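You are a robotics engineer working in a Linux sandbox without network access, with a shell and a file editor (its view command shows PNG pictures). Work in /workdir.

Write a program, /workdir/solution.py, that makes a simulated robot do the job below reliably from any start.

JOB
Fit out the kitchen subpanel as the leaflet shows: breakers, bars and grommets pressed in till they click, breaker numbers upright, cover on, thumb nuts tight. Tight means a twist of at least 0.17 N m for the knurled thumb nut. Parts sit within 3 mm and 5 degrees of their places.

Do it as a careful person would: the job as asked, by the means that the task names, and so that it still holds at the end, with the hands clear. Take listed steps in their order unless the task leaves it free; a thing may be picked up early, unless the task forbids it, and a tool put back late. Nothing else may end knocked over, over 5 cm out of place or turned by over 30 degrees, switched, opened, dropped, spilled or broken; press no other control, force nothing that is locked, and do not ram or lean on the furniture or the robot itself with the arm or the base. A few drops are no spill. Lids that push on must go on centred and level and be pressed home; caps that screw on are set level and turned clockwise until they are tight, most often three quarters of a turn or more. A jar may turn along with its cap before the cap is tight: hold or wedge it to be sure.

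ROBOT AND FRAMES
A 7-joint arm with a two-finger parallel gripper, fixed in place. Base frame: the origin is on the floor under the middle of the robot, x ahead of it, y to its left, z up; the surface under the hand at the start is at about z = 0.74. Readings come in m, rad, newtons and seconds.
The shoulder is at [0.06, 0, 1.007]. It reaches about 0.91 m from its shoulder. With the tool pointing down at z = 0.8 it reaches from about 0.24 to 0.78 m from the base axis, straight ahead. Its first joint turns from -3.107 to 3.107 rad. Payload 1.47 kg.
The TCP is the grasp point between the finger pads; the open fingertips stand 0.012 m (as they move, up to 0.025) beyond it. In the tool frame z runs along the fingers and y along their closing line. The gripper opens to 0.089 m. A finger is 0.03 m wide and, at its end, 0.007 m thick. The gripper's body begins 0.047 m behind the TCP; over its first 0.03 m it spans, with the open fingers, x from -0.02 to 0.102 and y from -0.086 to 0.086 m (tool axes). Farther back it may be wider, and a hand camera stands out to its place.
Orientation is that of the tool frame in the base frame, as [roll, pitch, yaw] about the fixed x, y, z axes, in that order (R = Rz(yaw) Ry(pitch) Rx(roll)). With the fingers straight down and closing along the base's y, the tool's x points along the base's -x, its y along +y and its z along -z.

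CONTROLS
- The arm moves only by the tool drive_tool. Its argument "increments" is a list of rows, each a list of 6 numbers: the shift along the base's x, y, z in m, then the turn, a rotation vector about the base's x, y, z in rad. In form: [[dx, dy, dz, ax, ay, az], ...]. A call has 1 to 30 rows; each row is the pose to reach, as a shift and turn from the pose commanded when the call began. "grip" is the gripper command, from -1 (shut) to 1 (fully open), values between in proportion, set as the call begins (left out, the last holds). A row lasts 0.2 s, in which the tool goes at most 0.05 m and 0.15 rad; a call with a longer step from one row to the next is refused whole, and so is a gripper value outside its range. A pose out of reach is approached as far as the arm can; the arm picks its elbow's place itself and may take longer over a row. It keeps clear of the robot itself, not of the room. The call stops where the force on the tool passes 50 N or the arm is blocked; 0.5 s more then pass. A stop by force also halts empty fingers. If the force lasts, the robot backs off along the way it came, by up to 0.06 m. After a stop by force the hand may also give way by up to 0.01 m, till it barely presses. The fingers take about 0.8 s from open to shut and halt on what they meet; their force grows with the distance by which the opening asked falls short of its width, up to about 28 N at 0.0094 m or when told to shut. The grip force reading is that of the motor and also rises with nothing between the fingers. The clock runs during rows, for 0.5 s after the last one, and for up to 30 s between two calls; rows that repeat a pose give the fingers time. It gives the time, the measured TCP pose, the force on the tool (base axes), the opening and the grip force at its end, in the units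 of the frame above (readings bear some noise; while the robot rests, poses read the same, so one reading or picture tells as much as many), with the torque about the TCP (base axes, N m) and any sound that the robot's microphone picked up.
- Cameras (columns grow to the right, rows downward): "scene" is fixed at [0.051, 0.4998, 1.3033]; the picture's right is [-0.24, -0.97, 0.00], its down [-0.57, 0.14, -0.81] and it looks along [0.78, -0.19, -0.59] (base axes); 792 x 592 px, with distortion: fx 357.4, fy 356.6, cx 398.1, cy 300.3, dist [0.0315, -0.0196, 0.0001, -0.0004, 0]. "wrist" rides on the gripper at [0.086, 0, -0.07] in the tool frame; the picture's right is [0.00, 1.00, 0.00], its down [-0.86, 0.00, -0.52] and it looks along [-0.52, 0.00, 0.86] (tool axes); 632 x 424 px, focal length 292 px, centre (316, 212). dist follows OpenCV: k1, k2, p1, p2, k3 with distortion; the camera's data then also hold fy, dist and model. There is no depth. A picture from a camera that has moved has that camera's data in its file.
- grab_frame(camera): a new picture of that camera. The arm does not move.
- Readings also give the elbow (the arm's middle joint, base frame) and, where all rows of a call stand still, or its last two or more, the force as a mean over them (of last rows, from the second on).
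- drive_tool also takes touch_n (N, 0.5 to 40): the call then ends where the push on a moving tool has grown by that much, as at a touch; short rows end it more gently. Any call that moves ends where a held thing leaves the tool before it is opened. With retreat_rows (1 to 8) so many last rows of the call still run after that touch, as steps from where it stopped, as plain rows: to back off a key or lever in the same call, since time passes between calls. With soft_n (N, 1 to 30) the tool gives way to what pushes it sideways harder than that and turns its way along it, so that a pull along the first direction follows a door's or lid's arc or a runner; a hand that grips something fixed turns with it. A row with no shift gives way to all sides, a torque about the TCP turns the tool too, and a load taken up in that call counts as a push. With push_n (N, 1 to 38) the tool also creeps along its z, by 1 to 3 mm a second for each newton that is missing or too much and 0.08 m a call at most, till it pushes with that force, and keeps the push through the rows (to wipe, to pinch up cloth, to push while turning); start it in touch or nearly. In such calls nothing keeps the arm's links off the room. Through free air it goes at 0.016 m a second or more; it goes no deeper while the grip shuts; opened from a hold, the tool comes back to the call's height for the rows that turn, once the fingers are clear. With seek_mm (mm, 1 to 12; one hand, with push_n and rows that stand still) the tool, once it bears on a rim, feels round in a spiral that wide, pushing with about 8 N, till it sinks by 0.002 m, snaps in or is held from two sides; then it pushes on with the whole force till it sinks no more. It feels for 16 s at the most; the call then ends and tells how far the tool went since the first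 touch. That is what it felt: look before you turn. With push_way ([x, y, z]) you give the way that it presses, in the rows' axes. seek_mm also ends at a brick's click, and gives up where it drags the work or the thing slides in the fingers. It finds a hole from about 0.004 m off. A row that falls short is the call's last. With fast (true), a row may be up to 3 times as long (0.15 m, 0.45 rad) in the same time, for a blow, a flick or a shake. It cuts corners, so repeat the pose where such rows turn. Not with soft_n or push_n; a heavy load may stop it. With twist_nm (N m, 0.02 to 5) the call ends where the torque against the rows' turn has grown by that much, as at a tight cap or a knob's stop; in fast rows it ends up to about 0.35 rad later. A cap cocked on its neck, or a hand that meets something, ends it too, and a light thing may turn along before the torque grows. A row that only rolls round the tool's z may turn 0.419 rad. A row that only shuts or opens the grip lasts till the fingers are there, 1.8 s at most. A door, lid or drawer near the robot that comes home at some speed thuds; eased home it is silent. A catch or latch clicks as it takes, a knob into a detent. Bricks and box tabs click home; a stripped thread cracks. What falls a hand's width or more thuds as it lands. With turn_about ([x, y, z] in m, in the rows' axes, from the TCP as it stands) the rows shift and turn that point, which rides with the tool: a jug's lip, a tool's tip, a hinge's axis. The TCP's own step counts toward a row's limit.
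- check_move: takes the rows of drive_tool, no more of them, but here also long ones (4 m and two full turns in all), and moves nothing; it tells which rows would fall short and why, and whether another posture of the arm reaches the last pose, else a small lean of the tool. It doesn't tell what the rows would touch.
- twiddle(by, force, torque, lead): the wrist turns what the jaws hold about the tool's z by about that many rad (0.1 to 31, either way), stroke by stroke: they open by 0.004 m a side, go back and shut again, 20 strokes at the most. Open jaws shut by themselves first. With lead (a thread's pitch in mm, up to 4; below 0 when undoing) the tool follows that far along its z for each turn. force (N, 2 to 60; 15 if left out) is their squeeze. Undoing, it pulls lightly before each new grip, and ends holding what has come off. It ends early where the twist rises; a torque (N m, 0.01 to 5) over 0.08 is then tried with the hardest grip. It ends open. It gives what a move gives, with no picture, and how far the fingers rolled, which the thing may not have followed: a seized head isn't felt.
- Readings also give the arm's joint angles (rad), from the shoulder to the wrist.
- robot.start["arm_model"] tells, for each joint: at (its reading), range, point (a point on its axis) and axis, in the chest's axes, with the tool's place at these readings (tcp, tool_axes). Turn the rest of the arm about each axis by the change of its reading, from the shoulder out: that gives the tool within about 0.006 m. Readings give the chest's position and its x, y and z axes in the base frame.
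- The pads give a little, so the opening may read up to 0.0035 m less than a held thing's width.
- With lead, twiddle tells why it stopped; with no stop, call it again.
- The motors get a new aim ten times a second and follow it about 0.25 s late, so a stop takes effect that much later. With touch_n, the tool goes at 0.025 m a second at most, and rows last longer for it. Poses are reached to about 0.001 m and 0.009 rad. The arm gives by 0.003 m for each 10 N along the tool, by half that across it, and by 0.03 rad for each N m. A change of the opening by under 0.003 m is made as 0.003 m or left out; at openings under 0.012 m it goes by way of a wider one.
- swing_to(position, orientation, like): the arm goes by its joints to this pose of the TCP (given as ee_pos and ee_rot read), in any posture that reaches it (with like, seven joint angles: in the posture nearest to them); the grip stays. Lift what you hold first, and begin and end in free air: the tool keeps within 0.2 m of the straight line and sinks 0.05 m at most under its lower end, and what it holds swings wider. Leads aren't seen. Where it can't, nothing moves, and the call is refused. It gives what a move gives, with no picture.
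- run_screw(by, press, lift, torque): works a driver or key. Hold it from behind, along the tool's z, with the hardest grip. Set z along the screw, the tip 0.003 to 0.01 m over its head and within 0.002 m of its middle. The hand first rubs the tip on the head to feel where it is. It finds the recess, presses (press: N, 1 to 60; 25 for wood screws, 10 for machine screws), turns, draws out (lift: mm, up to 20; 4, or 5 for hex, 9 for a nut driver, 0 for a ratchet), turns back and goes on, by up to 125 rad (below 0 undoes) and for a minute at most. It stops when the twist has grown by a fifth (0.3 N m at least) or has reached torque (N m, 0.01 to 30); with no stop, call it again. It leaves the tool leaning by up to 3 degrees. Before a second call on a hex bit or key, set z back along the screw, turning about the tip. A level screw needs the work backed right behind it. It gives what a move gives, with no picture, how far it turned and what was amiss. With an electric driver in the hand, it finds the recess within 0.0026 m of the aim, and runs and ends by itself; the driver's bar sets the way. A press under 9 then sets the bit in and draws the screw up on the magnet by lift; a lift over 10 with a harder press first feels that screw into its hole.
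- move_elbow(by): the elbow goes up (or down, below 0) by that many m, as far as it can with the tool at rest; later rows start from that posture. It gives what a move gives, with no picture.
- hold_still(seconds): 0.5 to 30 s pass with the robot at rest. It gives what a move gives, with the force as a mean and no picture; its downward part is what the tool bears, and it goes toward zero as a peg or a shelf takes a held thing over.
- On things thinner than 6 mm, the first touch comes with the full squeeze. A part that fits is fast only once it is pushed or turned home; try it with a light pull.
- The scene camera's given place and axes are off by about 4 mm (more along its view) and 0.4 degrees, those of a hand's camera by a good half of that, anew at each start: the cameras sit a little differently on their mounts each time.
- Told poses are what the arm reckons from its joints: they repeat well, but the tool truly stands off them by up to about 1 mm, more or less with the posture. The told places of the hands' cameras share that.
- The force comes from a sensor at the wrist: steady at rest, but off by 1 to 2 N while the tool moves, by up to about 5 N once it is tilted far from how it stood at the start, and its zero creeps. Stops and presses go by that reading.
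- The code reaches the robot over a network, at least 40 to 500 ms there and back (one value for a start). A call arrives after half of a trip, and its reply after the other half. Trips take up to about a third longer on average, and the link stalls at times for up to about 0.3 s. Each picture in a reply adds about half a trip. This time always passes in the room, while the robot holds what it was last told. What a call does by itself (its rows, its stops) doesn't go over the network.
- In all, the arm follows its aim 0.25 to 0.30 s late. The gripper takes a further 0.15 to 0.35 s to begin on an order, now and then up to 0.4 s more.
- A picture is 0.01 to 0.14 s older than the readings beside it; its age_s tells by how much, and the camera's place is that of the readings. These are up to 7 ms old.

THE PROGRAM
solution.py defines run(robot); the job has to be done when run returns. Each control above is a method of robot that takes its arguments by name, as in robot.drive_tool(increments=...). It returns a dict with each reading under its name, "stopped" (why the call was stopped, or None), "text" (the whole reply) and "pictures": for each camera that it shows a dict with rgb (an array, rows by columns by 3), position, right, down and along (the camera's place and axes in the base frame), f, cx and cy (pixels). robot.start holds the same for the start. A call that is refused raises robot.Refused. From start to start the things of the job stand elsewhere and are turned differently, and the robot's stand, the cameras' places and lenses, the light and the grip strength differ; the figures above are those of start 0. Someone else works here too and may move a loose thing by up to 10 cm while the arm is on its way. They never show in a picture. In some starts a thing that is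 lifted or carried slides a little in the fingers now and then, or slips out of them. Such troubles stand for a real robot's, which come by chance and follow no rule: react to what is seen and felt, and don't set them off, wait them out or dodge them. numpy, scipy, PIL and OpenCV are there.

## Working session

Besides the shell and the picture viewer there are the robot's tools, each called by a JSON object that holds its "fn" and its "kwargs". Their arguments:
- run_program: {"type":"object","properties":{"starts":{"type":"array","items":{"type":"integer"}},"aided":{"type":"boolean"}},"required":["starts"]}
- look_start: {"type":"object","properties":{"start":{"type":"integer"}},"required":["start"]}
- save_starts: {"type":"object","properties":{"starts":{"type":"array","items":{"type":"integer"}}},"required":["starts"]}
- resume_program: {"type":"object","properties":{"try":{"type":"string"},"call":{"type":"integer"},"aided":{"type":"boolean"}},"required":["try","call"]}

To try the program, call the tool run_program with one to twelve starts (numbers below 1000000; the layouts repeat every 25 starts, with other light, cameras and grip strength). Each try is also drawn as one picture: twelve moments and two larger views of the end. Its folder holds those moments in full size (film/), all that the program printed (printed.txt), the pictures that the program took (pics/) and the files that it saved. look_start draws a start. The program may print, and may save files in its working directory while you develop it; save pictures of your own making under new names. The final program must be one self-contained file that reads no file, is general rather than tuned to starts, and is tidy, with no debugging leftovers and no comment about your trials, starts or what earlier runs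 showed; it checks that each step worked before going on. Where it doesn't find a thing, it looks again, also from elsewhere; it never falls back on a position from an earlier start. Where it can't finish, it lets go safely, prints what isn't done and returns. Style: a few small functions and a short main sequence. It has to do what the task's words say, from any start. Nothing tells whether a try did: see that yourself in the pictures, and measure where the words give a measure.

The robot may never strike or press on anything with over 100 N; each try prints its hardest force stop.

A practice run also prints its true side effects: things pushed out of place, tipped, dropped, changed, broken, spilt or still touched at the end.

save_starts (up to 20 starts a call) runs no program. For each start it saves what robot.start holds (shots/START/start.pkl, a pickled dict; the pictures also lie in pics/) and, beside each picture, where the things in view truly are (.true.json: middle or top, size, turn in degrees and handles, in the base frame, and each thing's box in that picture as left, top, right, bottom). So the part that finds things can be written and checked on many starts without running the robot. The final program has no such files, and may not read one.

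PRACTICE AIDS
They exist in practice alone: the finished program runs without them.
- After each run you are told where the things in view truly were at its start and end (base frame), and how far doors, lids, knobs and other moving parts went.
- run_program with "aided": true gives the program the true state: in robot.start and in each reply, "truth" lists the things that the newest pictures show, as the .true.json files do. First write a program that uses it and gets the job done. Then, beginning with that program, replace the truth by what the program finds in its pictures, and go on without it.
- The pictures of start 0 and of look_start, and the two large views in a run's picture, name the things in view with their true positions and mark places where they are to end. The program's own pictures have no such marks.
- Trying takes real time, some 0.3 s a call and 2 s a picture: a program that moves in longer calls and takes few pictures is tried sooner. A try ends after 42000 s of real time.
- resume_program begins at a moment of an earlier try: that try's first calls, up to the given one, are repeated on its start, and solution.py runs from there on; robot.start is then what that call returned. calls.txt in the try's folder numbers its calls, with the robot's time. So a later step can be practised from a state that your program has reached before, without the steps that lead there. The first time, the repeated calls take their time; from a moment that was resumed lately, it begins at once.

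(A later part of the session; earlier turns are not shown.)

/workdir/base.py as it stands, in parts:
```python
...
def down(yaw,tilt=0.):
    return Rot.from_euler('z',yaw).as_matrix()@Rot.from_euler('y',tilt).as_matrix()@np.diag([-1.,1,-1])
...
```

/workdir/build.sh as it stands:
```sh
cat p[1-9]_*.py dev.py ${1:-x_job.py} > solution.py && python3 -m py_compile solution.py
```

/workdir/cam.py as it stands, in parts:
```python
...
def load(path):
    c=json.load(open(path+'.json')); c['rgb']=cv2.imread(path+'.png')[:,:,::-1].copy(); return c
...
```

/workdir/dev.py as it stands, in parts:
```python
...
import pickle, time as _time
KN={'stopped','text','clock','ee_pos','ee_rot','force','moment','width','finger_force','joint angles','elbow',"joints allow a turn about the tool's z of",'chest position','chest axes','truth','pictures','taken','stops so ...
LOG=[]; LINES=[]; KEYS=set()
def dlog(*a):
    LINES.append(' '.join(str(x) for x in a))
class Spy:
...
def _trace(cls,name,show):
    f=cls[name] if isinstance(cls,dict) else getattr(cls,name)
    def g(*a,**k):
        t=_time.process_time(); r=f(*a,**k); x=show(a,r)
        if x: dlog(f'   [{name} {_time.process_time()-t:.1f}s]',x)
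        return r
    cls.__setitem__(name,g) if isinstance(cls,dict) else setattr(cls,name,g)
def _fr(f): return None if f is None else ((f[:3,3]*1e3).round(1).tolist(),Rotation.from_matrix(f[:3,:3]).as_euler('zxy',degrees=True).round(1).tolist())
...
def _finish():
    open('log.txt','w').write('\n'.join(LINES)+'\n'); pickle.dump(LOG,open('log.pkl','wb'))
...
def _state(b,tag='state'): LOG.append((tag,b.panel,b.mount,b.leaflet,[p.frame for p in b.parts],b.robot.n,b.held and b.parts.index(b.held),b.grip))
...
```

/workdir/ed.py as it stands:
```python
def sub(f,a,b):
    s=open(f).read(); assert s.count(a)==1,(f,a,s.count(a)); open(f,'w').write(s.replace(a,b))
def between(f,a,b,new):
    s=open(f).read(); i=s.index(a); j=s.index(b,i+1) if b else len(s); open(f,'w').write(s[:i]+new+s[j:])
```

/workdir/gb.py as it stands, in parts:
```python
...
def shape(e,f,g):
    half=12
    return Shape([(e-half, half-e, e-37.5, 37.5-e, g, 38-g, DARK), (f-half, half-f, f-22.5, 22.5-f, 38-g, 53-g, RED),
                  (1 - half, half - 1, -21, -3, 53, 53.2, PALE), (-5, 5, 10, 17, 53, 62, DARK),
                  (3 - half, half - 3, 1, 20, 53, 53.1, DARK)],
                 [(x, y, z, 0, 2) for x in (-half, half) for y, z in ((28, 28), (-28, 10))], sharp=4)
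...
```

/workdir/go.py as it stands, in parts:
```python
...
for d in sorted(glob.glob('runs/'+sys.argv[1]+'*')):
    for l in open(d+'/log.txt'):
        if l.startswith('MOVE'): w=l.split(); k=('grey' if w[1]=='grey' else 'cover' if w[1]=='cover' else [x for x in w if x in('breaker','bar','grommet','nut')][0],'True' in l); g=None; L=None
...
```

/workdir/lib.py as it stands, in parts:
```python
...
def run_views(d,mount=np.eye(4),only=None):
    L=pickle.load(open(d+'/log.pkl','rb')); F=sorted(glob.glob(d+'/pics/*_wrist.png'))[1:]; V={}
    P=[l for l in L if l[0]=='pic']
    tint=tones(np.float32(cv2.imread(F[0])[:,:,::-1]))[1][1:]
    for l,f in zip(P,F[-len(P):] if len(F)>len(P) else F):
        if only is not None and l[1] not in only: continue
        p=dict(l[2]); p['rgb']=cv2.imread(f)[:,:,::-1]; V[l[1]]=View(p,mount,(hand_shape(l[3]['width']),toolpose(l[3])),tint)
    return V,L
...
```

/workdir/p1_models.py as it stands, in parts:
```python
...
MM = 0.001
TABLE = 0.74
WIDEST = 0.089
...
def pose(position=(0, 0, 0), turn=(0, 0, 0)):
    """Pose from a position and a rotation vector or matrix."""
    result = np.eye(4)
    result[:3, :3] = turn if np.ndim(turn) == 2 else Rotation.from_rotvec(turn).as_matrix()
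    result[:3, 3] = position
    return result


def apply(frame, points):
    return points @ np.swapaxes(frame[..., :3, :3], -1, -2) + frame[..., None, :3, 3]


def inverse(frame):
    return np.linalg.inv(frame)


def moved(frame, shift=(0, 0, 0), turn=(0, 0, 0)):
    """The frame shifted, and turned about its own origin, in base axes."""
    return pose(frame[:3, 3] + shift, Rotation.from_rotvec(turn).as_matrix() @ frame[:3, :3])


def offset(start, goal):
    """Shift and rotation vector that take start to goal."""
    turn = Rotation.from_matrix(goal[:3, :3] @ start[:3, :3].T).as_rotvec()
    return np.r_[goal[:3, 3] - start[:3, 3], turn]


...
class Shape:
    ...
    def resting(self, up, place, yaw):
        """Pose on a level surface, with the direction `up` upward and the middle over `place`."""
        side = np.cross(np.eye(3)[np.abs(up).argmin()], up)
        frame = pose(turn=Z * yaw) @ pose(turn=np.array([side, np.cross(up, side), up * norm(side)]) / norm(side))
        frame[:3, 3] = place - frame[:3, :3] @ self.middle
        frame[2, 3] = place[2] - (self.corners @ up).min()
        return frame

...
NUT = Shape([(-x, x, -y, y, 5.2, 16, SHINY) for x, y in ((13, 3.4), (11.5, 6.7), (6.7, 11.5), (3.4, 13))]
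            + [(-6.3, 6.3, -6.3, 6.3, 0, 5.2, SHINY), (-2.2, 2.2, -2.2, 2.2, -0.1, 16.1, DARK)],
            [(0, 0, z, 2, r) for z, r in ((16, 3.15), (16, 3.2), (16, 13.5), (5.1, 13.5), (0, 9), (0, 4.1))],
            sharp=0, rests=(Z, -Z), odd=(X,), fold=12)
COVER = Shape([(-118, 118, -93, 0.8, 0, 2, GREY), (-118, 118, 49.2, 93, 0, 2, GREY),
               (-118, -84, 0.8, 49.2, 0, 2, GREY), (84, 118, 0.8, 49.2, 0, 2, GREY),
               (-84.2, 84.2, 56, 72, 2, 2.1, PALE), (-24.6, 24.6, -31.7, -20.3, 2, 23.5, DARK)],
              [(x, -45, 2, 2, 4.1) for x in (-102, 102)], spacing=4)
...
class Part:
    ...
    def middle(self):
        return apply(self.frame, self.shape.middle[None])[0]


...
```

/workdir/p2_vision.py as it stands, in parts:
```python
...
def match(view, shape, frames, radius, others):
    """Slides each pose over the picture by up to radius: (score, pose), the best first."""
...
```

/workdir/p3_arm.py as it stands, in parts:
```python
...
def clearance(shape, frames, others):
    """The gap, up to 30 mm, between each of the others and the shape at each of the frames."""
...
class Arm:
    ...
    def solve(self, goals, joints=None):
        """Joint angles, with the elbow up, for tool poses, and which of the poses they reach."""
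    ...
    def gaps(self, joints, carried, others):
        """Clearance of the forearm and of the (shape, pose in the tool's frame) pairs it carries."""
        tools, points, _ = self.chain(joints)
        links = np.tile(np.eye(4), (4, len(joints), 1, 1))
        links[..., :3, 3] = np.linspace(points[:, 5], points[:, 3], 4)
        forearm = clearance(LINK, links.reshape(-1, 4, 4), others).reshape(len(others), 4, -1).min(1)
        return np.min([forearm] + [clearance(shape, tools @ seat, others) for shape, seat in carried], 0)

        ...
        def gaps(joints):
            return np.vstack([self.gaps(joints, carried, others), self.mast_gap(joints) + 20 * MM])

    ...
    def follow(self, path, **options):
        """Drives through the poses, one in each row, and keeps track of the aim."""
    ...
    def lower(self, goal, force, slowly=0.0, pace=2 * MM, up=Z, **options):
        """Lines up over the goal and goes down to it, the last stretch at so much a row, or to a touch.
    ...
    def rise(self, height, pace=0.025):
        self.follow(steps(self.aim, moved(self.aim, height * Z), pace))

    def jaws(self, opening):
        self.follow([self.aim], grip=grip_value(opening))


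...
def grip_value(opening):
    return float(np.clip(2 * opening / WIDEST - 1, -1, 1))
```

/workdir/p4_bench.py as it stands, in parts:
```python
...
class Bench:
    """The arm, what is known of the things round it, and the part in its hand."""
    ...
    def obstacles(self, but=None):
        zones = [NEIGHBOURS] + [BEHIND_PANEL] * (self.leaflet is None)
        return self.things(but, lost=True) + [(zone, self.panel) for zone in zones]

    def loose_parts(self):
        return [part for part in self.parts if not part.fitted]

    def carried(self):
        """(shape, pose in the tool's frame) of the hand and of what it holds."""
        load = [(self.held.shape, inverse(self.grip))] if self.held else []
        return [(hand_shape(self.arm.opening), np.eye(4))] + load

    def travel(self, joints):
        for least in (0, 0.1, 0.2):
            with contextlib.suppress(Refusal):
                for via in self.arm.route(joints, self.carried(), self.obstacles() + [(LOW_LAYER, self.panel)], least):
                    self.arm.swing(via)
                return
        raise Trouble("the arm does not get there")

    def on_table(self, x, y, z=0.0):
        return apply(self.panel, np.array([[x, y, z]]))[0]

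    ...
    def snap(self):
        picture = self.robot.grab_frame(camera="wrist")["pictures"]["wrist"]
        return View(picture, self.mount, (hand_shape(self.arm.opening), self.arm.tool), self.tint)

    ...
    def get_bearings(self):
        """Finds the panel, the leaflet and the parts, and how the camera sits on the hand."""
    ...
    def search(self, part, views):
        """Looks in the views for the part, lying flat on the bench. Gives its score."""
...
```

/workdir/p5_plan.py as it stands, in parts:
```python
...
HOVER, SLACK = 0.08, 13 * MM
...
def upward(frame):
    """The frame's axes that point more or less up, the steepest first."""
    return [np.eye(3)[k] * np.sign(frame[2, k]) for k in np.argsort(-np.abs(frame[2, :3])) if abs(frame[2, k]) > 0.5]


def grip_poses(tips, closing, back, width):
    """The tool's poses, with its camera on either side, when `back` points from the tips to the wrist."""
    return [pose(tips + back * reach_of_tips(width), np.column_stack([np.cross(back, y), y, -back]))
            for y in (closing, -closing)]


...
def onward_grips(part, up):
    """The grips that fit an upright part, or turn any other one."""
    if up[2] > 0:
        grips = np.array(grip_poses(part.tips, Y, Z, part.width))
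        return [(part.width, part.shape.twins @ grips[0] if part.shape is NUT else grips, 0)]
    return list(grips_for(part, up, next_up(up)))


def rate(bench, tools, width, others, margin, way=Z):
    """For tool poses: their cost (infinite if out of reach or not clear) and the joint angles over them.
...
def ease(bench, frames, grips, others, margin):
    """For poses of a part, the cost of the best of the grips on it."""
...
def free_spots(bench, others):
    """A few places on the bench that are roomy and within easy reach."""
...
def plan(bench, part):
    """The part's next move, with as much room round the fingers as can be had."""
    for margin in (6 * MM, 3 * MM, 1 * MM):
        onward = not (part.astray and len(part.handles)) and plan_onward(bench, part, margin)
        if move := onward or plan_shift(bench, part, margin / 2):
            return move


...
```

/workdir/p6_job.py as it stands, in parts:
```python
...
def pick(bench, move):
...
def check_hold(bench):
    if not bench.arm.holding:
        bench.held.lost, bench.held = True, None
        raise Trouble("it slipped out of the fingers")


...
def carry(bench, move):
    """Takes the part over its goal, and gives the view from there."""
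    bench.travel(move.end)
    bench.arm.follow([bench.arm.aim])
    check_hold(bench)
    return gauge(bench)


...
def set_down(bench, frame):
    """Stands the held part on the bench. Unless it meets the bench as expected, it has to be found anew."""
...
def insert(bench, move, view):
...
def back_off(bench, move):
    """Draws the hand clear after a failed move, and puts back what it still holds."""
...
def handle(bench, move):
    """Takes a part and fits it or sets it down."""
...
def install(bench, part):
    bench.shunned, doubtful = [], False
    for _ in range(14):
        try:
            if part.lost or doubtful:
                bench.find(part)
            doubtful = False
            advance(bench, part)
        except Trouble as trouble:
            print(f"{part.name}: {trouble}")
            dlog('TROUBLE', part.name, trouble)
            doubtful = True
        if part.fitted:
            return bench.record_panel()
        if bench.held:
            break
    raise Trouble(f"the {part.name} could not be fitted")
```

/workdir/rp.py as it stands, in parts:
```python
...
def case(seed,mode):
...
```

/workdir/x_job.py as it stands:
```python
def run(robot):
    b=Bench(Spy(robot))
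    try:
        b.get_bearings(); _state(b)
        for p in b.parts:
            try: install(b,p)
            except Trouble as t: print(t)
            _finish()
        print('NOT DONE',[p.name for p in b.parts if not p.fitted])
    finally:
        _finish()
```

```bash
cd /workdir && export OMP_NUM_THREADS=1 OPENBLAS_NUM_THREADS=1; python3 rq.py 176 far | cut -c1-110 | awk 'NR<4 || !/inf/' | head -16; python3 rq.py 393 far | cut -c1-110 | awk 'NR<4 || !/inf/' | head -12; python3 - <<'E'
from rp import *
b,p,s=case(185,'far'); loc=inverse(b.panel); m=plan(b,p); p.frame=m.goal; up=upward(p.frame)[0]; others=b.obstacles(p); print((loc@p.frame)[:2,3])
spots=free_spots(b,others); print((apply(loc,np.array(spots))[:,:2]*1e3).round().tolist())
goals=np.array([p.shape.resting(Z,place,yaw) for place in spots for yaw in np.arange(12)*np.pi/6])
print('part clear',(clearance(p.shape,goals,others).min(0)>.008).reshape(8,12).sum(1),'onward',np.isfinite(ease(b,goals,onward_grips(p,Z),others,.004)).reshape(8,12).sum(1))
for w,G,c in onward_grips(p,up):
    pk=rate(b,p.frame@G,w,others,.003)[0]
    for g,k in zip(G,pk):
        print(round(w*1e3),np.degrees(np.arcsin((p.frame@g)[2,0])).round(),round(k,1),'ok',np.isfinite(rate(b,goals@g,w,others,.004)[0]).reshape(8,12).sum(1))
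E
```

```text
left nut [[-0.96  -0.28   0.001 -0.269]
 [ 0.28  -0.96   0.001  0.272]
 [ 0.001  0.002  1.     0.   ]] [(1, array([-26., 317., 101.]))]
[-15.  26.] 4.3 best gap 9.7 start 16 end 0 both 0
[-26.  15.] 3.6 best gap 4.8 start 0 end 0 both 0
[-30.   0.] 2.8 best gap 1.8 start 0 end 6 both 0
[-26. -15.] 3.0 best gap 4.8 start 0 end 0 both 0
[-15. -26.] 3.4 best gap 9.9 start 0 end 0 both 0
[ -0. -30.] 3.9 best gap 25.1 start 0 end 6 both 0
[-52.  30.] 3.6 best gap 4.8 start 0 end 18 both 0
[-60.   0.] 2.3 best gap 1.8 start 0 end 51 both 0
[-52. -30.] 2.0 best gap 4.8 start 0 end 48 both 0
[-30. -52.] 1.8 best gap 9.9 start 0 end 24 both 0
[ -0. -60.] 3.7 best gap 25.1 start 0 end 75 both 0
[-95.  55.] 3.4 best gap 4.8 start 0 end 18 both 0
[-110.    0.] 1.6 best gap 1.8 start 0 end 45 both 0
right red breaker [[-0.002 -0.937 -0.349 -0.352]
 [ 0.002  0.349 -0.937  0.231]
 [ 1.    -0.003  0.002  0.012]] [(1, array([-84., 298., 101.]))]
[-52. -30.] 3.5 best gap 9.4 start 0 end 42 both 0
[-30. -52.] 3.6 best gap 22.9 start 0 end 42 both 0
[ -0. -60.] 3.2 best gap 28.1 start 0 end 42 both 0
[-95. -55.] 2.5 best gap 9.4 start 0 end 36 both 0
[-55. -95.] 2.4 best gap 22.9 start 0 end 84 both 0
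[  -0. -110.] 1.5 best gap 28.1 start 0 end 84 both 0
[ -90. -156.] 2.0 best gap 22.9 start 0 end 96 both 0
[  -0. -180.] 0.8 best gap 28.1 start 0 end 132 both 0
[  90. -156.] 0.7 best gap 30.0 start 0 end 342 both 0
[0.30190189 0.11194212]
[[280.0, 90.0], [-200.0, -50.0], [340.0, 90.0], [220.0, 130.0], [-440.0, -90.0], [400.0, 70.0], [-180.0, 10.0], [420.0, 230.0]]
part clear [12 12 12  4 12  4  0 12] onward [12 12 12 10  0 12 12  0]
75 -27.0 1.5 ok [0 0 0 0 0 0 0 0]
75 -35.0 inf ok [1 0 1 0 1 0 1 2]
75 55.0 2.6 ok [0 1 0 0 1 0 1 2]
75 63.0 inf ok [1 1 1 0 2 2 1 4]
45 -27.0 inf ok [6 1 5 3 1 4 2 3]
45 -35.0 inf ok [6 3 5 6 1 4 2 3]
45 35.0 inf ok [1 1 1 2 0 2 0 2]
45 45.0 inf ok [6 4 5 4 1 5 3 3]
45 55.0 inf ok [7 5 8 4 3 7 3 4]
45 63.0 inf ok [9 6 8 7 2 8 6 4]
```

```bash
cd /workdir && python3 - <<'E'
from ed import *
between('p6_job.py','def handle','def push','''def handle(bench, move):
    """Takes a part and fits it or sets it down. Should the part need another move, that will differ."""
    dlog('MOVE', move.part.name, round(move.width * 1e3), round(move.cost, 1), move.final, 'tilt', round(np.degrees(np.arcsin((move.part.frame @ move.grip)[2, 0]))), 'astray' * int(move.part.astray))
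    bench.shunned += [move.start, move.end]
    try:
        pick(bench, move)
        view = carry(bench, move)
        if move.final:
            insert(bench, move, view)
        else:
            set_down(bench, move.goal)
    except Trouble:
        back_off(bench, move)
        raise


''')
E
grep -c astray runs/015_*/log.txt | grep -v ":0"; grep -h "^PUSH" runs/015_*/log.txt
python3 - <<'E'
import glob,re,pickle,numpy as np
from lib import *
# where did slips happen and where did the part land
for d in sorted(glob.glob('runs/01[45]_*')):
    L=pickle.load(open(d+'/log.pkl','rb')); panel=[l for l in L if l[0]=='state'][0][1]; prev=[]; lines=open(d+'/log.txt').read().split('\n')
    for k,l in enumerate(lines):
        if 'slipped out' in l and l.startswith('TROUBLE'):
            j=k
            while not lines[j].startswith('MOVE'): j-=1
            calls=[x for x in lines[j:k] if re.match(r'\d+ ',x)]; st=[x for x in calls if 'left the tool' in x]
            c=st[0] if st else calls[-1]; pos=np.array(eval(re.search(r' t [\d.]+ (\[.*?\])',c).group(1)))
            print(d[5:],lines[j][5:40],'call',calls.index(c)+1,c.split()[1],'at',(apply(inverse(panel),pos[None])[0]*1e3).round(),'stop' if st else 'silent')
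E
```

```text
PUSH left red breaker [0.    0.062 0.   ]
PUSH white bar [-0.    -0.086  0.   ]
PUSH white bar [ 0.037 -0.064  0.   ]
014_start18 right red breaker 45 2.0 True tilt  call 3 drive_tool at [-218.  -29.  153.] stop
014_start18 left grommet 30 2.0 False tilt -27 call 5 swing_to at [330. 134. 147.] stop
014_start20 grey breaker 45 0.4 True tilt 0 call 3 drive_tool at [-359.  -76.  154.] stop
014_start20 white bar 14 0.4 True tilt 0 call 3 drive_tool at [-260.  -90.  128.] stop
014_start21 grey breaker 45 0.4 True tilt 0 call 3 drive_tool at [-266.   67.  155.] stop
014_start22 left red breaker 45 0.7 True tilt 0 call 4 swing_to at [-273.   44.  175.] stop
014_start22 left grommet 30 1.7 False tilt -27 call 5 swing_to at [-267.   14.  141.] stop
014_start22 left nut 27 2.4 False tilt 42 call 3 drive_tool at [-305.  251.  120.] stop
015_start24 blue breaker 45 0.4 True tilt 0  call 3 drive_tool at [-239.  -90.  154.] stop
015_start24 blue breaker 75 1.4 False tilt 0  call 3 drive_tool at [-229.  -89.  110.] stop
015_start24 blue breaker 75 2.5 False tilt -35  call 4 swing_to at [-278.  -34.  127.] stop
015_start24 yellow breaker 45 0.4 True tilt 0  call 5 drive_tool at [-299.  -89.  233.] silent
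015_start24 right grommet 16 0.4 True tilt 0  call 4 swing_to at [202.  97. 165.] stop
015_start24 right grommet 16 0.4 True tilt 0  call 4 swing_to at [177.  92. 154.] stop
015_start24 right grommet 16 0.4 True tilt 0  call 4 swing_to at [142.  56. 157.] stop
015_start24 right grommet 16 0.6 True tilt 0  call 3 drive_tool at [301. 211. 126.] stop
015_start24 right nut 27 0.4 True tilt 0  call 3 drive_tool at [300. 131. 119.] stop
015_start30 right red breaker 45 2.2 False tilt call 3 drive_tool at [-231.  -51.  119.] stop
015_start30 right nut 27 0.4 True tilt 0  call 3 drive_tool at [-237.  -90.  119.] stop
015_start33 left nut 27 0.4 True tilt 0  call 5 drive_tool at [320. 129. 198.] silent
015_start34 left red breaker 53 2.7 False tilt  call 3 drive_tool at [-541.   20.  118.] stop
015_start46 blue breaker 45 2.7 False tilt 45  call 3 drive_tool at [-314. -146.  120.] stop
015_start46 yellow breaker 45 0.5 True tilt 0  call 5 drive_tool at [-300.  -30.  233.] silent
015_start46 right grommet 16 0.5 True tilt 0  call 3 drive_tool at [-301.  -30.  127.] stop
```

```bash
cd /workdir && cat > x_drop.py <<'E'
def run(robot):
    b=Bench(Spy(robot)); rng=np.random.default_rng(int(abs(robot.start['pictures']['wrist']['rgb'].astype(int).sum()))%100000)
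    todo=set(rng.choice(12,4,replace=False).tolist()); real=carry
    def staged(bench,move):
        i=bench.parts.index(move.part)
        if i in todo and (move.final or rng.random()<.5):
            arm=bench.arm; kind=rng.choice(['box','box','rim','cover','part'])
            others=[p for p in bench.loose_parts() if p is not move.part and not p.lost and p.shape is not COVER and apply(inverse(bench.panel),p.middle[None])[0,1]>-.08]
            if i==9: kind='own'; place=bench.parts[9].middle+(bench.on_table(0,0)-bench.parts[9].middle)*rng.choice([.1,.3,.6,.9])
            elif kind=='box': place=bench.on_table(rng.uniform(-.1,.1),rng.uniform(-.06,.075))
            elif kind=='rim': place=bench.on_table(rng.choice([-1,1])*rng.uniform(.11,.14),rng.uniform(-.06,.09))
            elif kind=='cover' or not others: place=bench.parts[9].middle+np.r_[rng.uniform(-.07,.07,2),0]
            else: place=others[rng.integers(len(others))].middle+np.r_[rng.uniform(-.02,.02,2),0]
            fr=arm.tool@inverse(bench.grip); c=apply(fr,move.part.shape.corners).reshape(-1,3)
            shift=place-c.mean(0); shift[2]=TABLE+(.1 if kind in('box','rim','own') or i>9 else .075)-c[:,2].min()
            j,good=arm.solve(np.array([moved(arm.tool,shift)]),arm.joints[None])
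            if good[0] and arm.gaps(j,bench.carried(),bench.obstacles()).min()>.008:
                todo.discard(i); bench.travel(j[0]); arm.jaws(WIDEST); dlog('DROP',move.part.name,kind); print('DROP',move.part.name,kind); check_hold(bench)
        return real(bench,move)
    globals()['carry']=staged
    try:
        b.get_bearings(); _state(b)
        for p in b.parts:
            try: install(b,p)
            except Trouble as t: print(t)
            _finish()
            if b.held: break
        print('NOT DONE',[p.name for p in b.parts if not p.fitted])
        for p in b.parts[10:]:
            if p.fitted and not b.held:
                arm=b.arm; tools=p.frame@NUT.twins@grip_poses(p.tips+2*MM*Z,Y,Z,p.width)[0]; j,good=arm.solve(pose(HOVER*Z)@tools); k=np.argmin(abs(j[:,6])+9*~good)
                b.travel(j[k]); arm.jaws(WIDEST); b.snap(); arm.lower(tools[k],6,grip=grip_value(.04)); arm.jaws(0); a=arm.tool
                r=arm.follow([moved(arm.aim,turn=-Z*t) for t in np.linspace(.01,.3,30)],twist_nm=0.17)
                dlog('TORQUE',p.name,r['stopped'],offset(a,arm.tool)[5].round(3),r['moment']); arm.jaws(.045); arm.rise(HOVER); b.snap()
    finally:
        _finish()
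E
python3 - <<'E'
from ed import *
s=open('dev.py').read()
s+='''_trace(Bench,'search_astray',lambda a,r:(a[1].name,a[2].compared,a[1].astray,_fr(None if a[1].lost else inverse(a[0].panel)@a[1].frame)))
_trace(globals(),'recognise_astray',lambda a,r:f'{len(a[0])} views {r[0]:.2f}')
_trace(Bench,'compare_panel',lambda a,r:_state(a[0],'compare'))
_trace(Bench,'record_panel',lambda a,r:_state(a[0],'record'))
'''
open('dev.py','w').write(s)
sub('p6_job.py','''            print(f"{part.name}: {trouble}")
''','''            if str(trouble) != told:
                print(f"{part.name}: {trouble}")
            told = str(trouble)
''')
sub('p6_job.py',"bench.shunned, doubtful = [], False","bench.shunned, doubtful, told = [], False, None")
E
sh build.sh x_drop.py
```

```text
(no output)
```

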